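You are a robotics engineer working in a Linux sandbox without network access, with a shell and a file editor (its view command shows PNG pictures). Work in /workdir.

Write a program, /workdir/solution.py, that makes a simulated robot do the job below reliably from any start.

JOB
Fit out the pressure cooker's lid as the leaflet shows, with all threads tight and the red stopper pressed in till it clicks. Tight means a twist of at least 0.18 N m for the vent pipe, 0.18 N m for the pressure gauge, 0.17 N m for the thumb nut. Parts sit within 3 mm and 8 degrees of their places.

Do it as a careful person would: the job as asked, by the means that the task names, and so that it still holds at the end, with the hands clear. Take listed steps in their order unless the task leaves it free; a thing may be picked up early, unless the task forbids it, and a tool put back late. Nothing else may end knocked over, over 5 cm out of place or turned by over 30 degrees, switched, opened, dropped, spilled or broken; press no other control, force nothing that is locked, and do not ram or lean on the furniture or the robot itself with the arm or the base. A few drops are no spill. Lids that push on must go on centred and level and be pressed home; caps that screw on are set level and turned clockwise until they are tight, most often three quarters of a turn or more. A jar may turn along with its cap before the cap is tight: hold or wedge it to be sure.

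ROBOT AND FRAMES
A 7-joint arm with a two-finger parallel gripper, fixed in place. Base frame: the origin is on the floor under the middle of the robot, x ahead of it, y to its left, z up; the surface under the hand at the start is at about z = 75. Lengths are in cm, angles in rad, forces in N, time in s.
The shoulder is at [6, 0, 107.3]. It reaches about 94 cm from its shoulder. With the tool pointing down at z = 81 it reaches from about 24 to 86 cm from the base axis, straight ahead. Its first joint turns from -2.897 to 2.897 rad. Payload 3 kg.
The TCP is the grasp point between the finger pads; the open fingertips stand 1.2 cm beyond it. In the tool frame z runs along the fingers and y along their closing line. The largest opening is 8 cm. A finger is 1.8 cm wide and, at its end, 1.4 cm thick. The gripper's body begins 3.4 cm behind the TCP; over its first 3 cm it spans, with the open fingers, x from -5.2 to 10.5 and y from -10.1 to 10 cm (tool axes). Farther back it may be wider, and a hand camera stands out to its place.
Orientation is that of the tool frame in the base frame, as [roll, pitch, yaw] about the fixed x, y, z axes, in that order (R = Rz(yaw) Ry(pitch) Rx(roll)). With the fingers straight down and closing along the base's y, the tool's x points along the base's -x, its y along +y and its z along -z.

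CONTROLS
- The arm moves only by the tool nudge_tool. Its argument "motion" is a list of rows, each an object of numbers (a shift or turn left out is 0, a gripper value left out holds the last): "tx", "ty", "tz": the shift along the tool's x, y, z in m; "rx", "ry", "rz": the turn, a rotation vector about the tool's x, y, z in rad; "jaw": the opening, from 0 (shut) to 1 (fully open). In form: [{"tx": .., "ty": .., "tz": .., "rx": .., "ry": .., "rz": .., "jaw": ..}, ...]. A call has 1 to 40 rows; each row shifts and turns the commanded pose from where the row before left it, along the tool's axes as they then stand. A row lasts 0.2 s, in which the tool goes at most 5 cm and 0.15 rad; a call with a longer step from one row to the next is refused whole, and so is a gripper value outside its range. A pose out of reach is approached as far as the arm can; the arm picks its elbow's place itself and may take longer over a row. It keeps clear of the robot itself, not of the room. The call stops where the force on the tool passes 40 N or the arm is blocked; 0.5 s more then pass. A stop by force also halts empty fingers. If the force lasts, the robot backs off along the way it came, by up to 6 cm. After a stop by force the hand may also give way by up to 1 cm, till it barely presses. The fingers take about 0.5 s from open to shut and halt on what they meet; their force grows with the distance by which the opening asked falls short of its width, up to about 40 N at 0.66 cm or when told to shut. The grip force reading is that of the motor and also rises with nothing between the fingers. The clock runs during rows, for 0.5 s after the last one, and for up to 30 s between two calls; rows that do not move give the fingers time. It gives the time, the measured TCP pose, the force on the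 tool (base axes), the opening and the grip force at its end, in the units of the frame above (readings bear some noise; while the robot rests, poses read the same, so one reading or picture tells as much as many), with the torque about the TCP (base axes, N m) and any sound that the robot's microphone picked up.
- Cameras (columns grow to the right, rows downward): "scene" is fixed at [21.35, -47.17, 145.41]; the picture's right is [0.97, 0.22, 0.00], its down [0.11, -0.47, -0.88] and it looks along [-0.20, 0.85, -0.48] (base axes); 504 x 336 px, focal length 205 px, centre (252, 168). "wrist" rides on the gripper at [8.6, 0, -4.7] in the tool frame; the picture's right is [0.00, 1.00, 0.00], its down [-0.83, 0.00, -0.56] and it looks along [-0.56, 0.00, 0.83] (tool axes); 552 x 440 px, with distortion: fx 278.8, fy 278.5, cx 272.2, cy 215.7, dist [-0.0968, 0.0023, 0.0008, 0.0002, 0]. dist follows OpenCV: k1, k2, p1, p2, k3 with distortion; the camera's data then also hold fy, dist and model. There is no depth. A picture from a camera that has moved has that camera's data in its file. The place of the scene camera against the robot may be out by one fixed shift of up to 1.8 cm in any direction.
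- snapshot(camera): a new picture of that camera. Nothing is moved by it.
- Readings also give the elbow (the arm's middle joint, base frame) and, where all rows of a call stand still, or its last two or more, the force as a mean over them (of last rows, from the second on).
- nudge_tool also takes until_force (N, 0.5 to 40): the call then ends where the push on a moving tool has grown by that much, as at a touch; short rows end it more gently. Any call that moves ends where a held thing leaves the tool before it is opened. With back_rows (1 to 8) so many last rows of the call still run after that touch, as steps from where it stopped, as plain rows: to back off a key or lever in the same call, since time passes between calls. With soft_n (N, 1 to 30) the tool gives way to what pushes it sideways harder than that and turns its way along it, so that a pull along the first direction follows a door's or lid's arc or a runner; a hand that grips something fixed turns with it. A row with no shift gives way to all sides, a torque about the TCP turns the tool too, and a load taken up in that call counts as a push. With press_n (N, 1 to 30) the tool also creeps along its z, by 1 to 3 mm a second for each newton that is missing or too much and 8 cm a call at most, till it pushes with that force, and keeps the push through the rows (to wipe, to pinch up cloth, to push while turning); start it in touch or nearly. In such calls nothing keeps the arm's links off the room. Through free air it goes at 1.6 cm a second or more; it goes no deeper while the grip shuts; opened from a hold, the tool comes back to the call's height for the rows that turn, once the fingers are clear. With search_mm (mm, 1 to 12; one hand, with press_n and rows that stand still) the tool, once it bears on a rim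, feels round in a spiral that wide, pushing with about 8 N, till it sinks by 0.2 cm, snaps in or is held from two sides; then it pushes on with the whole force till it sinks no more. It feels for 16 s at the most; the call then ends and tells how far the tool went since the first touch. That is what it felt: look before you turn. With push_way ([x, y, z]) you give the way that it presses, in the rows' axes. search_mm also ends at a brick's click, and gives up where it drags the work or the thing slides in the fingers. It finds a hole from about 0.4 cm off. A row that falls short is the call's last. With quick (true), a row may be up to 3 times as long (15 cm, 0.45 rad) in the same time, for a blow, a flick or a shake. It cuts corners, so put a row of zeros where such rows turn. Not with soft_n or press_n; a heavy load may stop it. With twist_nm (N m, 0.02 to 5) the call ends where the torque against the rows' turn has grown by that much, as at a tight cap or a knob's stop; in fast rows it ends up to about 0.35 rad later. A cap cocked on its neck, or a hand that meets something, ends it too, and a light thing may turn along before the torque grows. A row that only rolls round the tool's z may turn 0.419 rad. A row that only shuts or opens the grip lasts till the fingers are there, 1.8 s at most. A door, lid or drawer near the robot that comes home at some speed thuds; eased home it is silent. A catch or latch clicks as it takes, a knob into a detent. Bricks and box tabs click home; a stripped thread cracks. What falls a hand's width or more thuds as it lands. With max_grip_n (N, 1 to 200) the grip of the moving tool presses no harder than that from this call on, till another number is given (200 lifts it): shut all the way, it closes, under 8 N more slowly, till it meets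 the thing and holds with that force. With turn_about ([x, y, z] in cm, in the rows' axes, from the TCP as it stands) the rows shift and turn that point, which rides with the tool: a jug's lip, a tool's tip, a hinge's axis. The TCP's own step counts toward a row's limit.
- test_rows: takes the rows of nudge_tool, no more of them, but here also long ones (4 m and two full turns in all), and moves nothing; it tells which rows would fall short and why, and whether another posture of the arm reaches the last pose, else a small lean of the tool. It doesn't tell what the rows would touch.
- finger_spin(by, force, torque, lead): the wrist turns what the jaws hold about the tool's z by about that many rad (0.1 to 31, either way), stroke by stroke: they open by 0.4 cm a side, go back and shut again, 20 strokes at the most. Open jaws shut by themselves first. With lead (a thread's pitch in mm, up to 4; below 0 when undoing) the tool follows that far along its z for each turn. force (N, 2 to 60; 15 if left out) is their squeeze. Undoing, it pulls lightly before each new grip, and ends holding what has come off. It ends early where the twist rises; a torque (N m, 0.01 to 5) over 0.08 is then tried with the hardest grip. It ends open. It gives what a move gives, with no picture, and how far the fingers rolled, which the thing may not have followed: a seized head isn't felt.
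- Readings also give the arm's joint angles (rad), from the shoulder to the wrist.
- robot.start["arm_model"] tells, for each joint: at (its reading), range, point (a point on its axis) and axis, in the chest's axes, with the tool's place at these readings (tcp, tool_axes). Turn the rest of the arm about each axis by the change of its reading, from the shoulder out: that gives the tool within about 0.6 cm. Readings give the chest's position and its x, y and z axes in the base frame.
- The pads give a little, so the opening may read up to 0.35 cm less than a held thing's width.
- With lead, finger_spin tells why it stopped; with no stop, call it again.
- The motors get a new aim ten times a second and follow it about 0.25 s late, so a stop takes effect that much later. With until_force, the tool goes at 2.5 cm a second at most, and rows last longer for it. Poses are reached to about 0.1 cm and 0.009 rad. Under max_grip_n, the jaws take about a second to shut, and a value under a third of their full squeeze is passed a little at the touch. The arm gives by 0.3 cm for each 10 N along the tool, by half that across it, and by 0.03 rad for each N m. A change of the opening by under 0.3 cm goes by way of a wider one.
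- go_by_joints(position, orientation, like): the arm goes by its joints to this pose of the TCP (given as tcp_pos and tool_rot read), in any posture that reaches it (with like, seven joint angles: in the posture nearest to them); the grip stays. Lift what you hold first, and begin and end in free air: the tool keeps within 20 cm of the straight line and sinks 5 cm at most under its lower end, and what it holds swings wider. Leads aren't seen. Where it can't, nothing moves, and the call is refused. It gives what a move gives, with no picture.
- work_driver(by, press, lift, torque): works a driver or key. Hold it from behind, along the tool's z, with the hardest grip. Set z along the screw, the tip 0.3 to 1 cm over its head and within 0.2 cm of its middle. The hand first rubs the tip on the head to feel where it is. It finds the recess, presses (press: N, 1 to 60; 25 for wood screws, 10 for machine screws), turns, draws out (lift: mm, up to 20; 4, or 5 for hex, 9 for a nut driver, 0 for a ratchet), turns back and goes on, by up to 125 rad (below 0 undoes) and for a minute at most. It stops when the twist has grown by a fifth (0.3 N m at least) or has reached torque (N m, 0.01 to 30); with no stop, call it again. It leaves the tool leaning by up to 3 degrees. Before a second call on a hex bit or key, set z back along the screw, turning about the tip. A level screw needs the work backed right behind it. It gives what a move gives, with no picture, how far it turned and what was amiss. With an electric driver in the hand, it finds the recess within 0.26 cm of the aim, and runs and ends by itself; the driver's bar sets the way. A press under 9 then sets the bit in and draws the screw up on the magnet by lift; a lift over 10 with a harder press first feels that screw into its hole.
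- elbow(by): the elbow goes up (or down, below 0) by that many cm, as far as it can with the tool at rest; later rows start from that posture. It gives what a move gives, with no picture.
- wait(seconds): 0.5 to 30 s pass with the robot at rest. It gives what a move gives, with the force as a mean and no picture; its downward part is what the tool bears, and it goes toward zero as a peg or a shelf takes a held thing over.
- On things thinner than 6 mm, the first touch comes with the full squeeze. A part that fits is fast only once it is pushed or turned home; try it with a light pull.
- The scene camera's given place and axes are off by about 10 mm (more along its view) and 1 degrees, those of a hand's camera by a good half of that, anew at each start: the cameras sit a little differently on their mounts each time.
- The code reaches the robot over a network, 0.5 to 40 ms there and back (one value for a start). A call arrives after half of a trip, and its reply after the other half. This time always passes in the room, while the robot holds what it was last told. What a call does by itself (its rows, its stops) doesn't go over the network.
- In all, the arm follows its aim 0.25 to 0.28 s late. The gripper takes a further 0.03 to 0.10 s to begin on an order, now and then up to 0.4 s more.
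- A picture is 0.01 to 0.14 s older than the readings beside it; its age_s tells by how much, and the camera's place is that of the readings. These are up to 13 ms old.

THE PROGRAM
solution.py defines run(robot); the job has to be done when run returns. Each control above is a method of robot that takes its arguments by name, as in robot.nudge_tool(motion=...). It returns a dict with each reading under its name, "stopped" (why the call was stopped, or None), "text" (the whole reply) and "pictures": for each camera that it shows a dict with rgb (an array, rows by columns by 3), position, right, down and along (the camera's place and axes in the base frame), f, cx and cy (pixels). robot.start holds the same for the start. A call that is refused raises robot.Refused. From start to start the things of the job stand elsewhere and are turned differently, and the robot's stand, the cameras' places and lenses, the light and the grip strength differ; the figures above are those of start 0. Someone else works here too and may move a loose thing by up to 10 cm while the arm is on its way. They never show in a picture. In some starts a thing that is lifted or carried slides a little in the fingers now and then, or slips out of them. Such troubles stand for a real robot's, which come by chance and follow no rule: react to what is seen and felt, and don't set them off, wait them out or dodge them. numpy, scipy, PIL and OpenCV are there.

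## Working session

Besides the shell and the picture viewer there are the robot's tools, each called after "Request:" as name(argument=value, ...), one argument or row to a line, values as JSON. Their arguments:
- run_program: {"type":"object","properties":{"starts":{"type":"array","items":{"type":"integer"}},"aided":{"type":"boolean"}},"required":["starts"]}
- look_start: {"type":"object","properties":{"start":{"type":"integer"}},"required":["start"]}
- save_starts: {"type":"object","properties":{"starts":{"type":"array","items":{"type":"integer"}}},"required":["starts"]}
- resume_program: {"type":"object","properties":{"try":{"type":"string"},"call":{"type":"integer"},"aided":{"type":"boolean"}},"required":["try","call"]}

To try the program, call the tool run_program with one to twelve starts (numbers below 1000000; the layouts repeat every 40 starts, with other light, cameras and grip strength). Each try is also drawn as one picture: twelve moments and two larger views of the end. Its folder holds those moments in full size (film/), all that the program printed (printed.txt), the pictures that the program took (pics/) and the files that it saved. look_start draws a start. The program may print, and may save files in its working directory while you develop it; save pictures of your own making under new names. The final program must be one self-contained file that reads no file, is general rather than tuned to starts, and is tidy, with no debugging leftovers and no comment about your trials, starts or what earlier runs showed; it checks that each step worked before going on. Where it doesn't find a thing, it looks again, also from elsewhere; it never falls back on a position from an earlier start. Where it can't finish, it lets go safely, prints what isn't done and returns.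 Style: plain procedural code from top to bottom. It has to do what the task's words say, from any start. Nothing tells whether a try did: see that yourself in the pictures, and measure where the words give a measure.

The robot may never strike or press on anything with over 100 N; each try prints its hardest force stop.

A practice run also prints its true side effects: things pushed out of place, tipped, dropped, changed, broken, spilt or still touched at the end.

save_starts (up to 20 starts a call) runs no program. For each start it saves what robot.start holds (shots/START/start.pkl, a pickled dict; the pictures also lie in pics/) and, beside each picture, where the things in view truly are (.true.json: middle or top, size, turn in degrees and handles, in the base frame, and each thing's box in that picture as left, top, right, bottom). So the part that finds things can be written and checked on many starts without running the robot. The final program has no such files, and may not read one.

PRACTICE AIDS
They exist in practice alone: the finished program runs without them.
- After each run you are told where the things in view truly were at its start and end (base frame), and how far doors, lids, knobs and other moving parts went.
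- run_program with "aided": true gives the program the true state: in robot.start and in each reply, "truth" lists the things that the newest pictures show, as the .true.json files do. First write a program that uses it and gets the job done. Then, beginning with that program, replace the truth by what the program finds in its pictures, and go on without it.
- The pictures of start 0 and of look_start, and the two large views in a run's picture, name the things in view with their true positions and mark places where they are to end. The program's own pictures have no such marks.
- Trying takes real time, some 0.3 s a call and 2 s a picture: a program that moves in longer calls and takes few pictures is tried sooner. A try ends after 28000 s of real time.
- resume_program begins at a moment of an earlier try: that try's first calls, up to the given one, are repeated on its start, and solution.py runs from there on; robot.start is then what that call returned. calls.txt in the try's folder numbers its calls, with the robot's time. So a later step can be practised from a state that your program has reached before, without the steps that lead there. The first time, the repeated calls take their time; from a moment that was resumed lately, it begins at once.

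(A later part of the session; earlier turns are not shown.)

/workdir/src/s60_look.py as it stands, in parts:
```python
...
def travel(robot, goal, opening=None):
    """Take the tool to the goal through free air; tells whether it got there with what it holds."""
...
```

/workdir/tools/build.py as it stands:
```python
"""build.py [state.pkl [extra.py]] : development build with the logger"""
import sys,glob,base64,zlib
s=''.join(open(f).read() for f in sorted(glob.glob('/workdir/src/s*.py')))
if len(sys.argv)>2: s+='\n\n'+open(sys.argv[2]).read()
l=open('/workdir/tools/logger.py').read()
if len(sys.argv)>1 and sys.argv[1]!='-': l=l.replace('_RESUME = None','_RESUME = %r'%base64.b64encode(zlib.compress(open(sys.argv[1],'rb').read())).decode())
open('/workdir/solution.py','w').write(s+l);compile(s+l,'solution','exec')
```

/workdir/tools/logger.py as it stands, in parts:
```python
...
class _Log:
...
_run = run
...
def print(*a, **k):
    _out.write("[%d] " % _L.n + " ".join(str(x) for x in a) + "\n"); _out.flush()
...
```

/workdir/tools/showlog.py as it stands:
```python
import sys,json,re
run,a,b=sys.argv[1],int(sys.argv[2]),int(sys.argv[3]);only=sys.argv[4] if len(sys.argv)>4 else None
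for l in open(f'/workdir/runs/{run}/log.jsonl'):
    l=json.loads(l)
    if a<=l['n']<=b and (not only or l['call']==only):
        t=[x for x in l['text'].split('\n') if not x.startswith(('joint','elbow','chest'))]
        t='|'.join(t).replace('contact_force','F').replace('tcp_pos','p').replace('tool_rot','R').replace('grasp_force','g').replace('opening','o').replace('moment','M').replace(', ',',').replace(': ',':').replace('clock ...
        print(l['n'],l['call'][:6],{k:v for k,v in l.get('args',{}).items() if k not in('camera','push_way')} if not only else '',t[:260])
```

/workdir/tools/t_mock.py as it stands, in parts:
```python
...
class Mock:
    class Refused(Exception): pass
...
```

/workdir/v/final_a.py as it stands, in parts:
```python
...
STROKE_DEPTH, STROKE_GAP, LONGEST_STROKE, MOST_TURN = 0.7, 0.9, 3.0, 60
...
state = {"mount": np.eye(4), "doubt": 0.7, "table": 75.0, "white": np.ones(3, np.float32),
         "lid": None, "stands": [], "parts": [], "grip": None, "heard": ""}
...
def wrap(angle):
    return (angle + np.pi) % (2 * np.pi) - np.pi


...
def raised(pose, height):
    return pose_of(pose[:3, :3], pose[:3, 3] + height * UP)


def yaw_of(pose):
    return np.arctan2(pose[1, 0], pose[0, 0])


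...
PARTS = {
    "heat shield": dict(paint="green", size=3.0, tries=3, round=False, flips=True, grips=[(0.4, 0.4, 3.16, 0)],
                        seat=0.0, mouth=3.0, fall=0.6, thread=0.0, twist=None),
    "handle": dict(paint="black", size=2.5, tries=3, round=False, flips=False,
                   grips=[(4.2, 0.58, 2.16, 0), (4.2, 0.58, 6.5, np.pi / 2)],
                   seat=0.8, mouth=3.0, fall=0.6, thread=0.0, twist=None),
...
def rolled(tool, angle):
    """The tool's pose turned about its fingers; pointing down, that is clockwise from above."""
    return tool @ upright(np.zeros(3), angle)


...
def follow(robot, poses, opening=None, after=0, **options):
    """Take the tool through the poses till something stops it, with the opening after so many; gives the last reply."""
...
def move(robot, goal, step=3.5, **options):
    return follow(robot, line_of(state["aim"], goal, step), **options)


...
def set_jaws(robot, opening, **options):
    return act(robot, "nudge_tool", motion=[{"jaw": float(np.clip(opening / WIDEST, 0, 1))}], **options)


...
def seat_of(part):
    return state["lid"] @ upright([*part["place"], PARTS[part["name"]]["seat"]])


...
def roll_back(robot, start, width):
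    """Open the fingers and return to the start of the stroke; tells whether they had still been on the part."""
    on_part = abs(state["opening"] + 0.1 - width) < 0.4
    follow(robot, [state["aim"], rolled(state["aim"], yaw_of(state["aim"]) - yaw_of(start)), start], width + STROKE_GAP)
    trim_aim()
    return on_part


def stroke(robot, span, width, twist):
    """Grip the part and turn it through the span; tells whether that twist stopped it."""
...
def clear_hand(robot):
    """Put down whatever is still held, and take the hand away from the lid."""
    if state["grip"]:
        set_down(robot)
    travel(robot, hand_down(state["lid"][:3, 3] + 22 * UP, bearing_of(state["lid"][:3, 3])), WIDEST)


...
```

```bash
cd /workdir; cp -r runs/026_* data/; python tools/brief.py '026_*' | cut -c1-150
```

```text
##### 026_start210
   [51] leaflet 0.5 [78.67 -7.63] -73.7
[215] == stopper
   [233] held stopper 0.15 0.71 [ 0. -0. 0.33] [ 0. 0.8 -0. ]
[434] == thumb nut
   [450] STOP stopped in row 7: the held thing left the tool; the commanded pose is now the measured one
   [451] grip changed 2.3 0.02 [ 42.92 -16.28 82.62]
[540] == weight
   [589] Done: all parts are seated, the threads are tight and the stopper is home.
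   [589] END t 1612 cpu 113 clock 1066.5 rss 346 vm
##### 026_start212
   [51] leaflet 0.53 [66.05 60.94] -58.71
[112] == vent pipe
   [122] close vent pipe 0.54 [21.49 77.04 77.74] 0.07
[175] == gauge
   [223] twists n=4 max 0.58 borne 0.36
[232] == stopper
   [261] inspect stopper 0.85 [ 0.03 -0.15 0.08] 4.78 0.06
[542] == weight
   [590] Done: all parts are seated, the threads are tight and the stopper is home.
   [590] END t 1594 cpu 119 clock 1030.9 rss 344 vm
##### 026_start213
   [51] leaflet 0.49 [62.36 52.61] -43.96
[110] == vent pipe
   [179] twists n=28 max 0.22 borne 0.20
   [213] twists n=26 max 0.24 borne 0.20
[368] == handle
   [385] STOP stopped in row 11: the held thing left the tool; the commanded pose is now the measured one
   [386] grip changed 6.5 0.01 [66.54 20.43 88.95]
[386] == handle
   [395] close handle 0.24 [68.01 21.2 77.17] 78.72
   [404] nearby handle 0.7
[433] == thumb nut
   [450] set down tilt [0.0, 15.0]
[454] == thumb nut
   [560] twists n=24 max 0.23 borne 0.18
   [596] twists n=24 max 0.24 borne 0.20
[612] == thumb nut
   [621] close thumb nut 0.6 [58.46 11.06 76.05] 89.53
   [627] set down tilt [23.0, 30.0]
[632] == thumb nut
   [643] nut face 0.24 0.9
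   [650] set down tilt [98.0, 30.0]
[655] == thumb nut
   [665] close thumb nut 0.53 [77.4 10.44 76.85] 89.56
   [672] set down tilt [15.0, 30.0]
[677] == thumb nut
   [817] twists n=22 max 0.29 borne 0.18
[834] == weight
   [882] Done: all parts are seated, the threads are tight and the stopper is home.
   [882] END t 2133 cpu 154 clock 1505.4 rss 347 vm
##### 026_start214
   [52] leaflet 0.56 [76.09 46.16] -45.49
[171] == gauge
   [186] set down tilt [0.0, 15.0]
   [187] STOP stopped in row 13: the held thing left the tool; the commanded pose is now the measured one
   [188] grip changed 4.78 0.0 [31.31 62.23 84.12]
[188] == gauge
   [198] close gauge 0.15 [30.34 64.47 78.11] 122.17
   [207] nearby gauge 0.75
   [217] close gauge 0.76 [35.92 65.05 77.65] 54.85
   [223] set down tilt [0.0, 38.0]
[406] == thumb nut
   [417] close thumb nut 0.68 [80.98 7.91 76.11] 23.43
   [423] set down tilt [0.0, 15.0]
   [425] put at [-0.05 -0.02 0.32]
[626] == weight
   [676] Done: all parts are seated, the threads are tight and the stopper is home.
   [676] END t 1687 cpu 115 clock 1224.7 rss 342 vm
##### 026_start215
   [52] leaflet 0.55 [60.8 59.49] -34.93
   [52] found gauge 0.19 [35.71 40.57 80.58]
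[111] == vent pipe
   [126] set down tilt [0.0, 15.0]
[130] == vent pipe
   [198] twists n=27 max 0.19 borne 0.17
   [234] twists n=28 max 0.27 borne 0.19
[246] == gauge
   [255] close gauge 0.17 [35.7 41.2 80.53] 75.52
   [264] nearby gauge 0.22
   [297] leaflet 0.54 [60.72 59.51] -34.88
   [297] surveyed for gauge 0.55
   [307] close gauge 0.64 [18.9 70.36 76.83] 58.19
   [313] set down tilt [3.0, 35.0]
[494] == thumb nut
   [598] twists n=22 max 0.21 borne 0.18
   [629] twists n=19 max 0.23 borne 0.17
[737] == weight
   [747] close weight 0.62 [39.03 55.06 76.54] 86.19
   [758] lid 0.47 [ 0.04 -0.01 -0. ] -0.36
   [787] Done: all parts are seated, the threads are tight and the stopper is home.
   [787] END t 1942 cpu 163 clock 1351.7 rss 347 vm
##### 026_start216
   [51] leaflet 0.57 [90.45 -4.86] -104.59
[108] == vent pipe
   [123] set down tilt [0.0, 15.0]
[556] == weight
   [603] Done: all parts are seated, the threads are tight and the stopper is home.
   [603] END t 1711 cpu 131 clock 1079.5 rss 344 vm
##### 026_start217
   [51] leaflet 0.48 [56.73 65.16] -52.7
[610] == weight
   [660] Done: all parts are seated, the threads are tight and the stopper is home.
   [660] END t 1653 cpu 101 clock 1124.0 rss 342 vm
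##### 026_start218
   [51] leaflet 0.52 [60. 53.4] -52.19
[219] == stopper
   [249] inspect stopper 0.93 [-0.01 -0.01 0.23] 0.37 -0.0
   [251] pressed [0.05 0.03 0.07] heard: snap
[286] == heat shield
   [305] lined up [-0.03 -0.02 -0.06] 0.36
[345] == thumb nut
   [354] close thumb nut 0.7 [46.75 7.33 76.26] 35.04
   [360] set down tilt [0.0, 38.0]
[572] == weight
   [620] Done: all parts are seated, the threads are tight and the stopper is home.
   [620] END t 1660 cpu 117 clock 1110.0 rss 347 vm
##### 026_start219
   [51] leaflet 0.49 [62.63 49.18] -43.44
[537] == weight
   [585] Done: all parts are seated, the threads are tight and the stopper is home.
   [585] END t 1616 cpu 114 clock 1067.5 rss 350 vm
##### 026_start220
   [53] leaflet 0.56 [58.54 68.32] -50.42
[112] == vent pipe
   [186] twists n=32 max 0.22 borne 0.21
   [226] twists n=32 max 0.25 borne 0.21
[239] == gauge
   [258] lid 0.47 [0.04 0. 0. ] 1.32
[294] == stopper
   [303] close stopper 0.74 [17.65 71.44 76.12] 178.48
   [309] set down tilt [100.0, 28.0]
[314] == stopper
   [325] close stopper 0.64 [23.64 64.49 76.76] 65.79
   [345] inspect stopper 0.87 [-0.02 -0.04 0.18] 0.54 0.02
   [347] pressed [0.04 0.03 0.05] heard: snap
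[445] == thumb nut
   [458] still there 0.3
[458] == thumb nut
   [473] set down tilt [0.0, 22.0]
[477] == thumb nut
   [492] gripped 2.14 2.3 [-0.25 0.06 0.02]
   [585] twists n=24 max 0.19 borne 0.15
   [616] twists n=19 max 0.33 borne 0.18
[732] == weight
   [780] Done: all parts are seated, the threads are tight and the stopper is home.
   [780] END t 1929 cpu 133 clock 1328.1 rss 341 vm
##### 026_start221
   [51] leaflet 0.53 [65.82 53.17] -45.95
[111] == vent pipe
   [178] twists n=26 max 0.26 borne 0.20
   [215] twists n=29 max 0.28 borne 0.21
[281] == stopper
   [313] pressed [ 0.01 -0.03 0.07] heard: snap
[348] == heat shield
   [358] grasp (False, False, ([ 0.65, -0. , 1. ]), 5, 5, 8.0, ([-1.84, 12.58]))
   [363] gripped 3.12 6.7 [-0.03 -0.17 0. ]
   [364] set down tilt [0.0, 5.0]
[426] == thumb nut
   [473] stroke 0.13 [-0.16 -0.14 0.12] [-7.3, -8.1, 4.2] 0.03 2.12 False
   [475] stroke 0.13 [-0.15 -0.16 0.06] [-9.0, -5.8, 4.1] -0.01 2.11 False
   [487] stroke 0.13 [-0.18 -0.2 0.06] [-8.3, -6.1, 4.2] 0.01 2.1 False
   [491] stroke 0.13 [-0.2 -0.24 0.04] [-6.9, -9.9, 6.3] 0.06 2.07 False
   [497] stroke 0.13 [-0.22 -0.25 0.02] [-4.5, -8.7, 1.7] 0.02 2.06 False
   [501] stroke 0.13 [-0.21 -0.23 -0.02] [-5.2, -8.9, 2.4] 0.01 2.07 False
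   [535] twists n=28 max 0.22 borne 0.20
   [571] lid 0.58 [-0.32 -0.15 -0. ] -0.33
[667] == weight
   [716] Done: all parts are seated, the threads are tight and the stopper is home.
   [716] END t 1851 cpu 127 clock 1219.2 rss 342 vm
##### 026_start222
   [54] leaflet 0.57 [60.52 67.08] -39.17
[54] == washer
   [73] lid 0.47 [-0.04 -0.01 0. ] 0.03
[114] == vent pipe
   [124] close vent pipe 0.15 [14.46 58. 76.62] 115.09
   [133] nearby vent pipe 0.62
[297] == stopper
   [329] inspect stopper 0.89 [ 0.04 -0.05 0.22] 2.13 0.01
   [331] pressed [0.03 0.03 0.08] heard: snap
[424] == thumb nut
   [525] twists n=21 max 0.21 borne 0.16
[558] == thumb nut
   [574] STOP stopped in row 6: the held thing left the tool; the commanded pose is now the measured one
   [575] grip changed 2.3 0.01 [69.8 34.1 79.62]
   [575] lift failed [-0.07 -0.09 2.5 ] 0.01
[575] == thumb nut
   [594] held thumb nut 0.14 0.55 [ 0.03 -0.01 0.82] [-0. 0.53 0. ]
[682] == weight
   [698] STOP stopped in row 10: the held thing left the tool; the commanded pose is now the measured one
   [699] grip changed 3.2 0.02 [44.89 57.9 86.25]
[699] == weight
   [709] close weight 0.14 [44.94 56.47 81.89] 104.44
   [718] nearby weight 0.58
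   [728] close weight 0.59 [40.43 64.93 76.55] 87.22
   [735] set down tilt [25.0, 35.0]
[740] == weight
   [789] Done: all parts are seated, the threads are tight and the stopper is home.
   [789] END t 1920 cpu 125 clock 1339.2 rss 344 vm
```

```bash
cd /workdir; for s in 213 215 220 221 222; do echo "## $s"; grep -h "twists\|=====" data/026_start$s/notes.txt | grep -B1 twists | grep -v "^--" | sed 's/  */ /g; s/0\././g; s/===== //; s/ t [0-9]* clock.*//' | cut -c1-200; done; for s in 212 210 213 214 215 216 217 218 219 220 221 222; do echo -n "$s: "; grep -o "grasp_force: [0-9.]*" data/026_start$s/log.jsonl | awk '{print $2}' | sort -n | tail -20 | head -1; done
```

```text
## 213
[110] vent pipe
[179] twists [ .14 .08 .02 .04 .14 .13 .15 .15 .21 .14 .14 .15 .21 .2 .2 .17 .15 .15 .11 .08 .1 -.07 .17 .21 .22 .18 .17 .15] .2
[213] twists [ .14 .17 .12 .15 .06 .1 .08 .2 .18 .16 .16 .13 .13 .12 .19 .21 .24 .17 .17 .15 .07 .06 -.04 .01 .16 .19] .2
[225] gauge
[272] twists [.23 .21 .24 .33] .24
[454] thumb nut
[560] twists [ .08 .13 .04 .2 .21 .07 .23 .1 .2 .14 .04 .08 .02 .18 .16 .02 .15 .13 .14 .09 . .03 -.04 -.13] .18
[596] twists [ .16 .16 .03 .03 .1 .03 -.03 -.1 .2 .2 .21 .24 .14 .14 .11 .16 .17 .12 .13 .03 .11 .07 .04 -.05] .2
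[677] thumb nut
[783] twists [ .26 .18 .23 .17 .14 .14 .13 .13 .11 .1 .1 .07 -.07 -.06 .2 .23 .3 .2 .21 .08 .09 .09 -.01] .22
[817] twists [-.18 .29 .16 .21 .11 .13 .18 .17 .04 .07 .05 .01 -.01 -.01 .21 .23 .16 .14 .17 .15 .12 .16] .18
## 215
[130] vent pipe
[198] twists [.05 .05 .14 .17 .17 .15 .19 .17 .11 .14 .13 .17 .17 .17 .19 .15 .14 .12 .13 .03 .04 .1 .19 .16 .09 .1 .15] .17
[234] twists [.07 .07 .02 .14 .22 .19 .14 .14 .14 .16 .18 .27 .19 .16 .14 .1 .12 .11 .04 .08 .12 .2 .2 .18 .19 .14 .14 .12] .19
[318] gauge
[365] twists [.19 .15 .32 .31] .24
[494] thumb nut
[598] twists [ .16 .05 .06 .08 .05 .01 -.05 -.06 .16 .19 .06 .13 .11 .18 .17 .13 .13 .12 .19 .21 .18 .17] .18
[629] twists [ .03 -.02 -.06 -.11 .08 .23 .18 .2 .08 .13 .15 .12 .15 .09 .04 -.06 -.1 -.1 .09] .17
[646] thumb nut
[728] twists [-.02 . .24 .26 .29 .29] .27
## 220
[112] vent pipe
[186] twists [ .12 .13 .15 .21 .22 .17 .19 .2 .16 .15 .16 .09 .13 .07 .1 .17 .08 .17 .2 .16 .17 .16 .2 .21 .21 .21 .18 .14 .15 .09 .09 -.1 ] .21
[226] twists [.22 .15 .17 .18 .17 .16 .21 .19 .18 .19 .13 .1 .12 .07 .04 .11 .15 .18 .25 .2 .15 .16 .14 .21 .22 .18 .23 .13 .18 .16 .13 .13] .21
[239] gauge
[286] twists [.18 .25 .4 .45] .32
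[477] thumb nut
[585] twists [-.03 -.02 -.02 .04 . .16 .08 .12 .1 .13 .13 .19 .16 .13 .14 .17 .15 .1 .12 .15 .06 .17 .08 .09] .15
[616] twists [ . -.04 -.13 .13 .19 .18 .16 .1 .15 .13 .09 .07 .08 .04 -.02 -.05 .14 .33 .29] .18
[633] thumb nut
[723] twists [. .1 .25 .3 .16 .25] .24
## 221
[111] vent pipe
[178] twists [.04 .06 .04 .12 .16 .18 .2 .24 .16 .11 .1 .17 .18 .23 .26 .16 .16 .15 .14 .13 .09 .05 .06 .19 .23 .16] .2
[215] twists [.28 .22 .22 .11 .13 .09 .12 .08 .05 .05 .13 .18 .18 .13 .17 .23 .21 .18 .13 .2 .2 .12 .06 .13 .02 .07 .13 .14 .21] .21
[227] gauge
[272] twists [.22 .28 .43 .49] .36
[426] thumb nut
[535] twists [ .17 .17 .11 .19 .19 .22 .19 .17 .11 .15 .2 .17 .21 .15 .14 .19 .21 .21 .18 .13 .2 .14 .02 .08 .03 . -.04 -.06] .2
[562] twists [ .18 .14 .13 .09 .12 .11 .09 .06 . -.03 -.1 .23 .28 .25 .19] .24
[571] thumb nut
[659] twists [.16 .17 .2 .22 .25 .32] .24
## 222
[114] vent pipe
[204] twists [-.02 .07 .07 .06 .12 .2 .2 .19 .17 .13 .13 .18 .23 .23 .24 .2 .21 .21 .16 .13 .12 .03 .11 .11 .13 .16 .22 .19] .22
[232] twists [.3 .08 .26 .21 .19 .15 .13 .07 .07 .05 .12 .17 .11 .17 .17 .17 .17 .25 .28 .29] .25
[241] gauge
[288] twists [.27 .25 .28 .49] .28
[424] thumb nut
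[525] twists [ .06 .15 .15 .14 .18 .15 .16 .06 .2 .11 .07 .05 . -.11 .04 -.07 .06 .14 .12 .21 .19] .16
[549] twists [ .14 .1 .12 -.01 -.02 -.05 -.11 .08 .28 .23 .29 .24] .26
[575] thumb nut
[673] twists [.13 .11 .16 .18 .2 .18 .26 .28] .23
212: 35.2
210: 35.2
213: 21.4
214: 36.2
215: 23.4
216: 41.2
217: 28.3
218: 28.3
219: 41.2
220: 22.5
221: 24.4
222: 29.3
```

```bash
cd /workdir; ls -t tools v | head -120 | tr '\n' ' '; echo; ls runs | sed 's/_start.*//' | uniq -c | tr '\n' ' '; for d in runs/01[3-9]_* runs/020_*; do echo -n "$d "; [ -f $d/notes.txt ] && wc -l < $d/notes.txt || echo; done | tr '\n' ' '; grep -l "yaw" tools/*.py v/*.py | tr '\n' ' '
```

```text
tools: plain.py surv.py sect.py stress.py final.py brief.py t_nut2.py t_nut1.py t_nut0.py x_nut.py logger.py t_mock.py sub.py x_twist.py showlog.py build.py t_plan.py dev.py t_close.py t_survey.py survey_run.py exp.py g2.py g1.py geo.py base.py cam.py truth.py sheet.py  v: cases.png cases.py s210.png final_a.py lf.png g23.png a.png nuts.pkl world1.pkl world0.pkl cal.pkl mounts.pkl b.png c.png 
      1 004       1 005       1 006       1 007       1 008       1 009       1 010      12 011      12 012       1 013       1 014       1 015       6 016      10 017       1 018       1 019       1 020      12 021      12 022      12 023      12 024      12 025      12 026 runs/013_start10 267 runs/014_start10 46 runs/015_start10 272 runs/016_start20 243 runs/016_start30 236 runs/016_start34 224 runs/016_start5 275 runs/016_start8 284 runs/016_start9 247 runs/017_start1 234 runs/017_start13 301 runs/017_start15 259 runs/017_start27 250 runs/017_start33 230 runs/017_start34 252 runs/017_start35 254 runs/017_start38 229 runs/017_start39 277 runs/017_start7 236 runs/018_start15 76 runs/019_start13 72 runs/020_start13 76 tools/base.py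 tools/exp.py tools/g1.py tools/g2.py tools/geo.py tools/stress.py tools/survey_run.py tools/t_mock.py tools/t_plan.py tools/t_survey.py tools/x_nut.py tools/x_twist.py v/final_a.py 
```

```bash
cd /workdir; cat tools/x_twist.py; cut -c1-220 runs/018_start15/notes.txt | head -80; cut -c1-220 runs/014_start10/notes.txt | head -50
```

```text
def truth(robot,name):
    r=robot.snapshot(camera='wrist');return [(t['centre'][2],t['yaw'],t['tilt']) for t in r['truth'] if t['name']==name]
def mz(robot,n=4):
    return np.mean([robot.nudge_tool(motion=[{}])['moment'][2] for _ in range(n)])
def run(robot):
    note(robot.start);print(robot.start['text'])
    N='vent pipe'
    print(truth(robot,N))
    for grip in (200,15):
      for k in range(2):
        set_jaws(robot,0,max_grip_n=grip)
        for j in range(7):
            r=act(robot,'nudge_tool',motion=[dict(rz=.1)]*2)
            print(grip,k,j,r['moment'],r['contact_force'],r['grasp_force'],r['opening'],r['tcp_pos'][2],round(r['tool_rot'][2],3),truth(robot,N),[l for l in r['text'].split('\n') if 'heard' in l])
        set_jaws(robot,3.8)
        r=act(robot,'nudge_tool',motion=[dict(rz=-.35)]*4);print('back',r['clock'],r['moment'],truth(robot,N))
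[1] ([39.7, 40.7, 81.2], 42.0)
[4] slow 0 0.07 0.02 2.24 38.0
[6] slow 0 0.14 0.02 2.21 34.0
[8] slow 0 0.21 0.01 2.21 30.0
[10] slow 0 0.28 0.01 2.23 26.0
[12] slow 0 0.35 0.07 2.23 22.0
[14] slow 0 0.42 0.0 2.23 18.0
[16] slow 0 0.49 0.03 2.23 14.0
[18] slow 0 0.56 0.04 2.23 11.0
[20] slow 0 0.63 0.01 2.2 -167.0
[22] slow 0 0.7 -0.06 2.23 -167.0
[24] slow 0 0.77 0.0 2.14 -167.0
[26] slow 0 0.84 -0.11 2.09 -167.0
[28] slow 0 0.91 0.12 2.09 9.0
[30] slow 0 0.98 0.11 2.09 6.0
[32] slow 0 1.05 0.08 2.09 2.0
[34] slow 0 1.12 0.1 2.09 -2.0
[36] slow 0 1.19 0.15 2.09 -5.0
[38] slow 0 1.26 0.17 2.09 -9.0
[40] slow 0 1.33 0.0 2.09 -12.0
[42] slow 0 1.4 0.1 2.07 -15.0
[44] ([39.7, 40.7, 81.2], -16.0)
[47] slow 1 0.07 0.11 2.2 -17.0
[49] slow 1 0.14 0.01 2.21 -18.0
[51] slow 1 0.21 0.06 2.24 -19.0
[53] slow 1 0.28 0.05 2.24 -19.0
[55] slow 1 0.35 0.01 2.23 -20.0
[57] slow 1 0.42 0.03 2.21 -20.0
[59] slow 1 0.49 -0.04 2.14 -19.0
[61] slow 1 0.56 -0.12 2.1 -18.0
[63] slow 1 0.63 0.08 2.1 -167.0
[65] slow 1 0.7 0.19 2.08 -167.0
[67] slow 1 0.77 0.12 2.14 -167.0
[69] slow 1 0.84 0.13 2.13 -167.0
[71] slow 1 0.91 0.15 2.18 -25.0
[73] slow 1 0.98 0.17 2.21 -26.0
[75] slow 1 1.05 0.04 2.23 -27.0
[77] slow 1 1.12 0.02 2.23 -28.0
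[79] slow 1 1.19 0.05 2.24 -28.0
[81] slow 1 1.26 0.07 2.23 -28.0
[83] slow 1 1.33 -0.05 2.23 -28.0
[85] slow 1 1.4 0.0 2.17 -28.0
[87] ([39.7, 40.7, 81.2], -27.0)
[91] fast 14 0.2 True 0.02 -0.02 ([39.7, 40.7, 81.2], -28.0)
[95] fast 14 0.25 False 1.4 0.03 ([39.7, 40.7, 81.2], -34.0)
[99] fast 14 0.3 False 1.4 0.03 ([39.7, 40.7, 81.2], -38.0)
[103] fast 7 0.2 True 0.18 0.16 ([39.7, 40.7, 81.2], -38.0)
[107] fast 7 0.25 True 0.18 0.09 ([39.7, 40.7, 81.2], -38.0)
[111] fast 7 0.3 False 1.4 0.03 ([39.7, 40.7, 81.2], -39.0)
[115] fast 4 0.2 True 0.21 -0.01 ([39.6, 40.7, 81.2], -39.0)
[119] fast 4 0.25 True 0.22 0.22 ([39.6, 40.7, 81.2], -40.0)
[123] fast 4 0.3 False 1.4 0.07 ([39.6, 40.7, 81.2], -41.0)
[127] fast 4 0.35 False 1.4 0.06 ([39.6, 40.7, 81.2], -42.0)
[131] fast 4 0.4 False 1.4 0.08 ([39.6, 40.7, 81.2], -43.0)
[135] fast 4 0.5 False 1.4 0.05 ([39.6, 40.7, 81.2], -44.0)
[139] fast 4 0.5 False 1.4 0.08 ([39.7, 40.8, 81.2], -45.0)
[143] undo 1.33 -0.01 2.24 -45.0
[145] undo 1.26 0.05 2.17 -44.0
[147] undo 1.19 0.09 2.14 -44.0
[149] undo 1.12 0.12 2.1 -44.0
[151] undo 1.05 -0.05 2.1 -44.0
[153] undo 0.98 -0.13 2.1 -42.0
[155] undo 0.91 -0.11 2.12 -40.0
[157] undo 0.84 -0.06 2.15 -167.0
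[159] undo 0.77 -0.02 2.19 -167.0
[161] undo 0.7 -0.13 2.18 -167.0
[163] undo 0.63 -0.09 2.21 -167.0
[165] undo 0.56 -0.06 2.22 -34.0
[167] undo 0.49 0.01 2.21 -33.0
[169] undo 0.42 -0.03 2.21 -32.0
[171] undo 0.35 0.04 2.24 -32.0
[173] undo 0.28 -0.02 2.19 -31.0
[175] undo 0.21 0.15 2.19 -31.0
[177] undo 0.14 0.15 2.13 -31.0
[179] undo 0.07 -0.05 2.1 -31.0
[179] END t 275 cpu 2 clock 1038.6 rss 85 vm
[0] clock: 371.2
tcp_pos: [57.94, 9.8, 81.6]
tool_rot: [-3.138, -0.002, -1.423]
contact_force: [0.0, -0.1, 0.4]
moment: [0.04, 0.01, 0.01]
opening: 3.9
grasp_force: 0.1
joint angles: [-0.176, 0.424, 0.333, 2.285, -0.307, 0.469, -1.314]
elbow: [26.28, -1.1, 132.87]
joints allow a turn about the tool's z of: [4.363, -2.793]
chest position: [-0.01, 0.02, 107.31]
chest axes: [[1.0, 0.0, 0.0], [0.0, 1.0, 0.0], [0.0, 0.0, 1.0]]
[1] [(81.7, 41.0, 0)]
[4] 200 0 0 [0.02, 0.01, -0.01] [0.6, 0.1, 0.2] 36.0 2.48 81.54 -1.627 [(81.7, 29.0, 0)] []
[6] 200 0 1 [-0.01, -0.07, -0.03] [-3.3, -0.3, 1.4] 36.0 2.48 81.54 -1.831 [(81.7, 17.0, 0)] []
[8] 200 0 2 [0.0, -0.07, 0.03] [-2.1, -0.8, 0.2] 36.0 2.48 81.53 -2.028 [(81.7, 6.0, 0)] []
[10] 200 0 3 [-0.02, 0.01, 0.05] [-0.2, 0.0, 0.0] 35.9 2.48 81.53 -2.227 [(81.7, -5.0, 0)] []
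[12] 200 0 4 [0.0, -0.02, 0.31] [0.9, -1.6, 0.6] 35.3 2.48 81.53 -2.419 [(81.7, -16.0, 0)] []
[14] 200 0 5 [-0.18, -0.06, 0.14] [0.1, 0.8, -0.7] 35.9 2.51 81.55 -2.62 [(81.7, -18.0, 0)] []
[16] 200 0 6 [-0.08, -0.03, 0.05] [1.2, -2.9, -0.6] 36.7 2.52 81.6 -2.829 [(81.7, -18.0, 0)] []
[19] back 382.8 [0.01, -0.04, 0.01] [(81.7, -18.0, 0)]
[22] 200 1 0 [0.04, 0.1, 0.19] [-2.3, 0.1, 0.4] 36.0 2.49 81.59 -1.62 [(81.7, -18.0, 0)] []
[24] 200 1 1 [0.06, 0.14, 0.24] [-1.1, 0.1, -0.2] 35.8 2.51 81.59 -1.82 [(81.7, -19.0, 0)] []
[26] 200 1 2 [-0.01, 0.03, 0.11] [-6.0, -1.3, 2.7] 36.3 2.5 81.64 -2.026 [(81.7, -19.0, 0)] []
[28] 200 1 3 [-0.04, -0.03, 0.21] [-0.3, 2.6, 3.3] 35.9 2.46 81.61 -2.222 [(81.7, -19.0, 0)] []
[30] 200 1 4 [0.01, 0.04, 0.25] [-0.4, -0.2, 1.9] 35.8 2.47 81.6 -2.423 [(81.7, -19.0, 0)] []
[32] 200 1 5 [-0.08, 0.01, 0.23] [1.0, 0.0, 0.3] 36.3 2.48 81.58 -2.618 [(81.7, -19.0, 0)] []
[34] 200 1 6 [0.0, 0.04, 0.05] [0.4, -0.4, 0.8] 36.2 2.47 81.58 -2.829 [(81.7, -20.0, 0)] []
[37] back 392.9 [-0.01, 0.02, -0.01] [(81.7, -20.0, 0)]
[40] 15 0 0 [-0.02, -0.05, 0.07] [-3.5, -0.4, 1.4] 13.3 2.49 81.56 -1.625 [(81.7, -20.0, 0)] []
[42] 15 0 1 [0.06, 0.01, 0.08] [-1.6, 0.9, 0.8] 15.2 2.57 81.57 -1.829 [(81.7, -20.0, 0)] []
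[44] 15 0 2 [-0.02, 0.01, -0.01] [-1.0, -1.2, 0.8] 15.1 2.57 81.56 -2.026 [(81.7, -20.0, 0)] []
[46] 15 0 3 [-0.01, -0.01, 0.14] [0.8, 0.0, 0.1] 13.0 2.48 81.56 -2.227 [(81.7, -20.0, 0)] []
[48] 15 0 4 [-0.01, 0.0, 0.02] [1.6, 0.4, -0.5] 13.4 2.5 81.55 -2.426 [(81.7, -20.0, 0)] []
[50] 15 0 5 [-0.03, -0.02, 0.07] [0.4, -0.6, 0.2] 15.8 2.58 81.55 -2.623 [(81.7, -20.0, 0)] []
[52] 15 0 6 [-0.01, -0.03, 0.02] [0.0, -0.2, 1.0] 15.2 2.55 81.56 -2.831 [(81.7, -20.0, 0)] []
[55] back 403.7 [0.01, -0.03, -0.03] [(81.7, -20.0, 0)]
[58] 15 1 0 [0.0, 0.09, 0.09] [-3.8, -2.0, 1.3] 13.6 2.49 81.56 -1.628 [(81.7, -20.0, 0)] []
[60] 15 1 1 [-0.02, -0.08, 0.09] [-3.8, 1.2, 0.3] 16.0 2.57 81.55 -1.827 [(81.7, -20.0, 0)] []
[62] 15 1 2 [-0.01, 0.07, 0.06] [-4.8, 0.3, 0.1] 15.5 2.57 81.53 -2.024 [(81.7, -20.0, 0)] []
[64] 15 1 3 [-0.07, -0.07, 0.12] [1.7, 0.8, -2.6] 13.9 2.52 81.53 -2.223 [(81.7, -20.0, 0)] []
[66] 15 1 4 [-0.01, 0.03, 0.04] [-1.1, 0.1, 0.1] 14.0 2.52 81.61 -2.431 [(81.7, -20.0, 0)] []
[68] 15 1 5 [0.09, 0.02, 0.09] [0.5, 0.5, 0.4] 15.7 2.55 81.65 -2.63 [(81.7, -20.0, 0)] []
[70] 15 1 6 [-0.05, 0.03, -0.12] [0.0, -0.2, -0.5] 15.2 2.54 81.65 -2.829 [(81.7, -20.0, 0)] []
[73] back 415.8 [0.01, -0.01, -0.03] [(81.7, -20.0, 0)]
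[73] END t 66 cpu 1 clock 415.8
```

```bash
cd /workdir; cat > tools/x_ladder.py <<'E'
_NAMES={'gauge':'pressure gauge'}
_screw=screw_tight
def yaw_true(robot,part):
    for k in range(1):
        r=robot.snapshot(camera='wrist');p=seat_of(part)[:2,3]
        t=[t for t in r['truth'] if t['name']==_NAMES.get(part['name'],part['name']) and np.hypot(*(t['centre'][:2]-p))<1]
    return t[0]['yaw'] if t else None
def screw_tight(robot, part):
    facts, (start, span) = PARTS[part["name"]], part["strokes"]
    start, width = seat_of(part) @ start, facts["grips"][0][2]
    middle = rolled(start, min(span / 2, 0.7))
    travel(robot, raised(middle, 3), width + STROKE_GAP);move(robot, middle, 0.4, until_force=4)
    roll_back(robot, start, width)
    def slow(tw,step,sp):
        set_jaws(robot,0,max_grip_n=200)
        a=state['aim'];r=follow(robot,[rolled(raised(a,-0.02*x),x) for x in np.arange(0,sp,step)],twist_nm=tw)
        got=yaw_of(a)-yaw_of(state['tool']);roll_back(robot,start,width)
        print('slow',tw,bool(r['stopped']),'rolled',round(wrap(got),2),'M',r['moment'][2],'g',r['grasp_force'],'z',r['tcp_pos'][2],'yaw',yaw_true(robot,part))
        return bool(r['stopped'])
    n=0
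    for i in range(30):
        n=n+1 if slow(.08,.06,span) else 0
        if n>=3: break
    for tw in (.11,.14,.17,.2,.23,.26,.3,.35):
        for k in range(2): slow(tw,.03,1.0)
    for k in range(8):
        s=stroke(robot,span,width,.3);roll_back(robot,start,width);print('fast',s,yaw_true(robot,part))
    raise SystemExit
def run(robot):
    global _L
    np.set_printoptions(precision=2, suppress=True, linewidth=200)
    _L=_Log(robot)
    try: _run(_L)
    except SystemExit: pass
E
python - <<'E'
import re
s=open('/workdir/tools/x_ladder.py').read()
s=s[:s.index('def run(robot)')].replace('raise SystemExit','raise robot.Refused("end")')
s+='def clear_hand(robot): pass\n'
open('/workdir/tools/x_ladder.py','w').write(s)
E
grep "=====" data/026_start216/notes.txt data/026_start213/notes.txt | grep "nut\|pipe"; python tools/build.py data/026_start216/$(grep "===== thumb" data/026_start216/notes.txt | head -1 | sed 's/\[\([0-9]*\)\].*/\1/' | xargs printf "state_%04d.pkl") tools/x_ladder.py
```

```text
data/026_start216/notes.txt:[108] ===== vent pipe t 572 clock 192.0
data/026_start216/notes.txt:[128] ===== vent pipe t 615 clock 233.9
data/026_start216/notes.txt:[360] ===== thumb nut t 1122 clock 650.8
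data/026_start216/notes.txt:[463] ===== thumb nut t 1367 clock 822.3
data/026_start213/notes.txt:[110] ===== vent pipe t 513 clock 196.7
data/026_start213/notes.txt:[433] ===== thumb nut t 1187 clock 749.9
data/026_start213/notes.txt:[454] ===== thumb nut t 1233 clock 797.5
data/026_start213/notes.txt:[612] ===== thumb nut t 1643 clock 1046.9
data/026_start213/notes.txt:[632] ===== thumb nut t 1687 clock 1089.1
data/026_start213/notes.txt:[655] ===== thumb nut t 1726 clock 1136.1
data/026_start213/notes.txt:[677] ===== thumb nut t 1762 clock 1178.3
```

Request:
resume_program(
  try="runs/026_start216",
  call=360,
  aided=true,
)

```text
start 216: the program ran to its end; ended at 1032 s after 228 calls; force stops 0; side effects: none; picture: runs/027_start216/film.png
truly, at the start (base frame, cm): cooker lid middle [63.2, -4.6, 78.4], turned -89.0 degrees; fibre washer middle [51.2, 28.9, 77.0], turned -85.0 degrees; fibre washer middle [52.0, 19.9, 77.0], turned -85.0 degrees; valve weight middle [89.1, 23.3, 76.5], turned -20.0 degrees; lock pin middle [55.7, 34.0, 77.4], turned 123.0 degrees; heat shield middle [60.7, -37.2, 77.2], turned -87.0 degrees; lid handle middle [45.6, -37.7, 77.5], turned -91.0 degrees; vent pipe middle [83.3, 23.7, 76.9], turned 89.0 degrees; pressure gauge middle [57.3, 25.1, 77.5], turned -72.0 degrees; safety stopper middle [43.5, 21.3, 76.1], turned 66.0 degrees; thumb nut middle [55.6, -37.6, 76.5], turned 96.0 degrees; thumb nut middle [55.9, -32.0, 76.5], turned -87.0 degrees; valve board middle [62.5, 25.3, 76.5], turned -85.0 degrees
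truly, at the end (base frame, cm): cooker lid middle [63.0, -4.4, 78.4], turned -88.0 degrees; fibre washer middle [68.6, 1.9, 79.5], turned -109.0 degrees; valve weight middle [89.1, 23.3, 76.5], turned -20.0 degrees; heat shield middle [62.0, -4.5, 79.2], turned -88.0 degrees; lid handle middle [62.0, -4.4, 82.1], turned -89.0 degrees; vent pipe middle [68.6, 2.0, 81.7], turned 151.0 degrees; pressure gauge middle [69.0, -10.4, 81.5], turned -42.0 degrees; thumb nut middle [55.6, -37.6, 76.5], turned 96.0 degrees; thumb nut middle [61.8, 1.7, 81.2], turned -42.0 degrees; valve board middle [62.5, 25.3, 76.5], turned -85.0 degrees; cooker lid leaflet middle [99.6, -7.4, 88.3], turned -105.0 degrees; handle board middle [63.7, -37.1, 76.5], turned -87.0 degrees
```

```bash
cd /workdir; grep "slow\|fast\|Trace\|Error" runs/027_start216/notes.txt | cut -d' ' -f2-; python tools/build.py data/026_start213/state_0454.pkl tools/x_ladder.py
```

```text
slow 0.08 False rolled 1.44 M -0.02 g 41.1 z 82.08 yaw -129.0
slow 0.08 False rolled 1.44 M 0.01 g 41.2 z 82.09 yaw 149.0
slow 0.08 False rolled 1.44 M -0.01 g 41.4 z 82.09 yaw 75.0
slow 0.08 False rolled 1.44 M 0.0 g 41.1 z 82.08 yaw -9.0
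slow 0.08 False rolled 1.44 M 0.01 g 41.0 z 82.18 yaw -91.0
slow 0.08 False rolled 1.45 M -0.02 g 41.3 z 82.14 yaw -174.0
slow 0.08 False rolled 1.45 M -0.03 g 41.4 z 82.15 yaw 103.0
slow 0.08 False rolled 1.44 M 0.01 g 41.1 z 82.14 yaw 30.0
slow 0.08 False rolled 1.44 M 0.0 g 40.2 z 82.14 yaw -60.0
slow 0.08 False rolled 1.45 M -0.02 g 41.0 z 82.13 yaw -143.0
slow 0.08 False rolled 1.44 M -0.02 g 41.4 z 82.06 yaw 134.0
slow 0.08 False rolled 1.45 M 0.02 g 40.6 z 82.1 yaw 51.0
slow 0.08 False rolled 1.44 M 0.0 g 41.7 z 82.06 yaw -31.0
slow 0.08 False rolled 1.44 M -0.04 g 40.9 z 82.04 yaw -107.0
slow 0.08 False rolled 1.45 M -0.02 g 41.3 z 82.1 yaw 165.0
slow 0.08 False rolled 1.45 M -0.02 g 40.9 z 82.15 yaw 76.0
slow 0.08 False rolled 1.44 M -0.03 g 40.9 z 82.1 yaw -8.0
slow 0.08 False rolled 1.44 M -0.04 g 41.2 z 82.18 yaw -90.0
slow 0.08 False rolled 1.45 M 0.0 g 41.2 z 82.06 yaw -173.0
slow 0.08 False rolled 1.45 M -0.02 g 41.6 z 82.15 yaw 104.0
slow 0.08 False rolled 1.45 M 0.01 g 41.6 z 82.17 yaw 28.0
slow 0.08 False rolled 1.44 M 0.02 g 41.1 z 82.14 yaw -60.0
slow 0.08 False rolled 1.44 M -0.01 g 40.9 z 82.19 yaw -144.0
slow 0.08 False rolled 1.44 M 0.01 g 41.4 z 82.08 yaw 133.0
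slow 0.08 False rolled 1.45 M 0.01 g 41.3 z 82.14 yaw 50.0
slow 0.08 True rolled 0.62 M -0.07 g 40.5 z 82.17 yaw 15.0
slow 0.08 True rolled 0.11 M 0.02 g 40.9 z 82.08 yaw 14.0
slow 0.08 True rolled 0.13 M -0.07 g 41.2 z 82.08 yaw 13.0
slow 0.11 True rolled 0.16 M -0.05 g 41.1 z 82.08 yaw 11.0
slow 0.11 True rolled 0.17 M -0.1 g 41.4 z 82.09 yaw 11.0
slow 0.14 True rolled 0.24 M -0.02 g 41.1 z 82.09 yaw 7.0
slow 0.14 True rolled 0.27 M -0.03 g 41.2 z 82.09 yaw 6.0
slow 0.17 True rolled 0.34 M -0.14 g 41.4 z 82.09 yaw 2.0
slow 0.17 True rolled 0.02 M -0.12 g 41.2 z 82.08 yaw 3.0
slow 0.2 True rolled 0.03 M -0.01 g 41.0 z 82.07 yaw 2.0
slow 0.2 True rolled 0.06 M -0.07 g 40.2 z 82.08 yaw 0.0
slow 0.23 True rolled 0.63 M 0.12 g 40.9 z 82.08 yaw -14.0
slow 0.23 True rolled 0.11 M 0.07 g 40.7 z 82.11 yaw -19.0
slow 0.26 True rolled 0.01 M 0.12 g 41.0 z 82.11 yaw -22.0
slow 0.26 True rolled 0.04 M 0.05 g 41.0 z 82.1 yaw -24.0
slow 0.3 True rolled 0.04 M 0.02 g 40.8 z 82.1 yaw -25.0
slow 0.3 True rolled 0.15 M 0.09 g 41.0 z 82.09 yaw -30.0
slow 0.35 True rolled 0.18 M 0.01 g 40.3 z 82.09 yaw -32.0
slow 0.35 True rolled 0.2 M 0.07 g 40.9 z 82.08 yaw -33.0
fast True -34.0
fast True -36.0
fast True -37.0
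fast True -38.0
fast True -39.0
fast True -40.0
fast True -41.0
fast True -42.0
Not done: these parts are not seated and fast: thumb nut, thumb nut, weight.
```

Request:
resume_program(
  try="runs/026_start213",
  call=454,
  aided=true,
)

```text
start 213: the program ran to its end; ended at 1234 s after 231 calls; force stops 0; side effects: presto handle is still touched; picture: runs/028_start213/film.png
truly, at the start (base frame, cm): cooker lid middle [52.0, 30.1, 78.4], turned -45.0 degrees; fibre washer middle [21.7, 46.0, 77.0], turned -42.0 degrees; fibre washer middle [28.3, 40.0, 77.0], turned -42.0 degrees; valve weight middle [23.0, 33.8, 76.5], turned -58.0 degrees; lock pin middle [11.9, 42.5, 76.6], turned -158.0 degrees; heat shield middle [72.0, 7.9, 77.2], turned -45.0 degrees; lid handle middle [81.1, 12.4, 78.3], turned 137.0 degrees; vent pipe middle [47.8, 53.9, 77.7], turned -101.0 degrees; pressure gauge middle [9.2, 54.2, 76.7], turned -122.0 degrees; safety stopper middle [15.9, 55.8, 76.1], turned 147.0 degrees; thumb nut middle [73.9, -5.8, 75.7], turned -121.0 degrees; thumb nut middle [58.5, 11.1, 76.1], turned 40.0 degrees; valve board middle [32.4, 51.1, 76.5], turned -42.0 degrees
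truly, at the end (base frame, cm): cooker lid middle [50.9, 32.4, 78.4], turned -26.0 degrees; fibre washer middle [47.8, 40.2, 79.5], turned -42.0 degrees; valve weight middle [23.0, 33.8, 76.5], turned -58.0 degrees; lock pin middle [52.2, 23.7, 80.5], turned 166.0 degrees; heat shield middle [50.4, 31.4, 79.2], turned -25.0 degrees; lid handle middle [50.5, 31.5, 82.1], turned 154.0 degrees; vent pipe middle [47.8, 40.3, 81.7], turned -4.0 degrees; pressure gauge middle [59.0, 34.9, 81.5], turned -92.0 degrees; safety stopper middle [43.2, 28.0, 80.0], turned 120.0 degrees; thumb nut middle [44.8, 34.2, 81.2], turned -77.0 degrees; valve board middle [31.7, 51.6, 76.5], turned -44.0 degrees; cooker lid leaflet middle [68.8, 59.2, 88.3], turned -43.0 degrees; handle board middle [74.2, 10.0, 76.5], turned -45.0 degrees
```

```bash
cd /workdir; grep "slow\|fast\|Trace\|Error" runs/028_start213/notes.txt | cut -d' ' -f2-
```

```text
slow 0.08 False rolled 1.38 M 0.01 g 21.1 z 82.04 yaw 153.0
slow 0.08 False rolled 1.38 M -0.01 g 20.9 z 82.12 yaw 74.0
slow 0.08 False rolled 1.38 M -0.02 g 21.0 z 82.15 yaw -6.0
slow 0.08 False rolled 1.38 M 0.0 g 20.6 z 82.2 yaw -85.0
slow 0.08 False rolled 1.38 M 0.01 g 21.1 z 82.16 yaw -161.0
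slow 0.08 False rolled 1.38 M -0.02 g 21.8 z 82.18 yaw 119.0
slow 0.08 False rolled 1.39 M 0.02 g 21.1 z 82.14 yaw 39.0
slow 0.08 False rolled 1.38 M 0.0 g 21.2 z 82.12 yaw -40.0
slow 0.08 False rolled 1.38 M 0.02 g 21.0 z 82.13 yaw -119.0
slow 0.08 False rolled 1.38 M 0.01 g 20.9 z 82.13 yaw 163.0
slow 0.08 False rolled 1.38 M 0.01 g 21.3 z 82.14 yaw 83.0
slow 0.08 False rolled 1.38 M 0.02 g 21.1 z 82.13 yaw 4.0
slow 0.08 False rolled 1.38 M -0.01 g 21.6 z 82.12 yaw -73.0
slow 0.08 False rolled 1.39 M 0.02 g 20.7 z 82.15 yaw -152.0
slow 0.08 False rolled 1.38 M 0.02 g 20.8 z 82.17 yaw 127.0
slow 0.08 False rolled 1.39 M -0.01 g 21.3 z 82.15 yaw 48.0
slow 0.08 False rolled 1.39 M 0.03 g 21.1 z 82.16 yaw -31.0
slow 0.08 False rolled 1.39 M -0.02 g 20.8 z 82.18 yaw -108.0
slow 0.08 False rolled 1.39 M -0.01 g 21.0 z 82.16 yaw 172.0
slow 0.08 False rolled 1.38 M -0.03 g 20.6 z 82.16 yaw 93.0
slow 0.08 False rolled 1.39 M -0.03 g 21.0 z 82.13 yaw 14.0
slow 0.08 False rolled 1.38 M 0.0 g 21.2 z 82.11 yaw -63.0
slow 0.08 False rolled 1.38 M -0.01 g 21.0 z 82.1 yaw -146.0
slow 0.08 False rolled 1.38 M 0.0 g 21.3 z 82.13 yaw 135.0
slow 0.08 False rolled 1.39 M 0.03 g 21.0 z 82.18 yaw 56.0
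slow 0.08 False rolled 1.38 M 0.02 g 21.0 z 82.2 yaw -17.0
slow 0.08 True rolled 0.87 M 0.0 g 21.4 z 82.1 yaw -69.0
slow 0.08 True rolled 0.08 M 0.09 g 21.0 z 82.14 yaw -76.0
slow 0.08 True rolled 0.03 M -0.11 g 20.9 z 82.15 yaw -75.0
slow 0.11 True rolled 0.02 M -0.12 g 21.1 z 82.16 yaw -74.0
slow 0.11 True rolled 0.03 M -0.08 g 21.6 z 82.07 yaw -75.0
slow 0.14 True rolled 0.03 M -0.02 g 21.2 z 82.08 yaw -75.0
slow 0.14 True rolled 0.04 M -0.07 g 20.5 z 82.09 yaw -75.0
slow 0.17 True rolled 0.1 M -0.01 g 21.0 z 82.09 yaw -78.0
slow 0.17 True rolled 0.1 M -0.04 g 20.8 z 82.1 yaw -78.0
slow 0.2 True rolled 0.21 M 0.01 g 21.2 z 82.09 yaw -84.0
slow 0.2 True rolled 0.22 M -0.11 g 21.5 z 82.1 yaw -85.0
slow 0.23 True rolled 0.33 M 0.08 g 21.5 z 82.1 yaw -90.0
slow 0.23 True rolled 0.42 M 0.02 g 20.9 z 82.12 yaw -95.0
slow 0.26 False rolled 0.98 M 0.15 g 20.8 z 82.05 yaw -111.0
slow 0.26 False rolled 0.99 M 0.16 g 20.8 z 82.1 yaw -117.0
slow 0.3 False rolled 0.99 M 0.14 g 21.2 z 82.07 yaw -121.0
slow 0.3 True rolled 0.89 M 0.01 g 21.6 z 82.13 yaw -122.0
slow 0.35 False rolled 0.99 M 0.18 g 20.6 z 82.08 yaw -124.0
slow 0.35 False rolled 0.98 M 0.14 g 20.9 z 82.08 yaw -127.0
fast True -128.0
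fast True -127.0
fast True None
fast True None
fast True None
fast True None
fast True None
fast True None
Not done: these parts are not seated and fast: thumb nut, thumb nut, weight.
```

```bash
cd /workdir; grep -n "fast\|0.35 False" runs/028_start213/notes.txt | head -6; python tools/showlog.py 028_start213 199 222 | grep -v snapsh | cut -c1-250
```

```text
55:[203] slow 0.35 False rolled 0.99 M 0.18 g 20.6 z 82.08 yaw -124.0
56:[207] slow 0.35 False rolled 0.98 M 0.14 g 20.9 z 82.08 yaw -127.0
58:[210] fast True -128.0
60:[213] fast True -127.0
62:[216] fast True None
64:[219] fast True None
200 nudge_ {'motion': 1, 'max_grip_n': 200} 1165.8|p:[46.71,33.79,82.12]|R:[-3.14,0.0,-0.084]|F:[2.4,1.9,0.5]|mF:[-0.03,0.5,1.5]|M:[0.0,-0.07,-0.07]|o:2.14|g:20.9
201 nudge_ {'motion': 34, 'twist_nm': 0.35} 1175.2|p:[46.62,33.64,82.08]|R:[3.138,-0.005,-1.068]|F:[0.0,-4.8,0.2]|M:[0.01,-0.07,0.18]|o:2.14|g:20.6
202 nudge_ {'motion': 5} 1176.9|p:[46.71,33.75,82.07]|R:[-3.141,-0.002,-0.087]|F:[-0.2,0.7,-0.9]|M:[-0.03,-0.04,-0.02]|o:3.21|g:0.1
204 nudge_ {'motion': 1, 'max_grip_n': 200} 1177.9|p:[46.68,33.78,82.07]|R:[3.141,-0.002,-0.091]|F:[-5.4,-2.6,6.4]|mF:[-0.41,0.71,1.51]|M:[-0.04,0.1,-0.1]|o:2.14|g:20.7
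205 nudge_ {'motion': 34, 'twist_nm': 0.35} 1186.8|p:[46.62,33.69,82.08]|R:[-3.138,-0.003,-1.07]|F:[-5.8,-3.7,-0.4]|M:[-0.04,-0.06,0.14]|o:2.1|g:20.9
206 nudge_ {'motion': 5} 1189.3|p:[46.69,33.67,82.13]|R:[3.138,-0.002,-0.087]|F:[1.5,-0.6,-0.4]|M:[0.0,-0.02,0.0]|o:3.18|g:0.1
208 nudge_ {'motion': 6, 'twist_nm': 0.3, 'max_grip_n': 39.130434782608695} 1191.7|p:[46.56,33.55,82.02]|R:[3.136,-0.003,-1.11]|F:[0.1,1.9,0.2]|M:[0.01,-0.23,0.21]|o:2.11|g:20.5|stopped in row 6:the torque grew by the amount asked; the commanded pose
209 nudge_ {'motion': 5} 1193.5|p:[46.8,33.68,82.08]|R:[3.138,0.0,-0.087]|F:[-0.7,0.2,0.0]|M:[0.02,-0.02,-0.01]|o:3.22|g:0.0
211 nudge_ {'motion': 6, 'twist_nm': 0.3, 'max_grip_n': 39.130434782608695} 1195.1|p:[47.21,33.44,82.05]|R:[-3.14,0.0,-0.431]|F:[5.6,-1.3,0.8]|M:[-0.01,-0.04,-0.09]|o:1.95|g:21.3|stopped in row 5:the torque grew by the amount asked; the commanded pos
212 nudge_ {'motion': 3} 1197.2|p:[46.45,33.83,82.07]|R:[3.14,0.0,-0.077]|F:[0.8,0.3,-0.2]|M:[-0.03,-0.01,0.0]|o:3.18|g:0.0
214 nudge_ {'motion': 6, 'twist_nm': 0.3, 'max_grip_n': 39.130434782608695} 1199.0|p:[46.91,33.44,82.04]|R:[3.142,0.002,-0.614]|F:[6.2,-0.1,-0.5]|M:[0.0,-0.08,-0.06]|o:1.78|g:21.2|stopped in row 5:the torque grew by the amount asked; the commanded po
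215 nudge_ {'motion': 4} 1200.9|p:[46.42,33.82,82.07]|R:[3.138,0.0,-0.08]|F:[-0.4,-0.5,-0.8]|M:[0.03,-0.02,0.01]|o:3.21|g:0.0
217 nudge_ {'motion': 6, 'twist_nm': 0.3, 'max_grip_n': 39.130434782608695} 1207.5|p:[46.78,33.52,81.9]|R:[3.122,-0.002,-1.051]|F:[8.2,5.0,-2.9]|M:[-0.34,0.61,0.71]|o:0.33|g:19.6|stopped in row 6:the torque grew by the amount asked; the commanded pos
218 nudge_ {'motion': 5} 1210.0|p:[46.69,33.29,82.03]|R:[-3.138,-0.007,-0.12]|F:[4.9,-4.9,-1.7]|M:[0.0,-0.05,-0.56]|o:3.99|g:16.4
220 nudge_ {'motion': 6, 'twist_nm': 0.3, 'max_grip_n': 39.130434782608695} 1216.7|p:[46.39,33.86,82.08]|R:[3.141,-0.001,-1.218]|F:[-4.8,0.8,3.2]|M:[-0.23,-0.09,0.36]|o:0.45|g:20.4|stopped in row 6:the torque grew by the amount asked; the commanded p
221 nudge_ {'motion': 5} 1218.8|p:[46.83,33.47,82.18]|R:[-3.121,-0.054,-0.136]|F:[-2.5,-4.9,-1.3]|M:[0.18,-1.77,-0.97]|o:3.33|g:2.2
```

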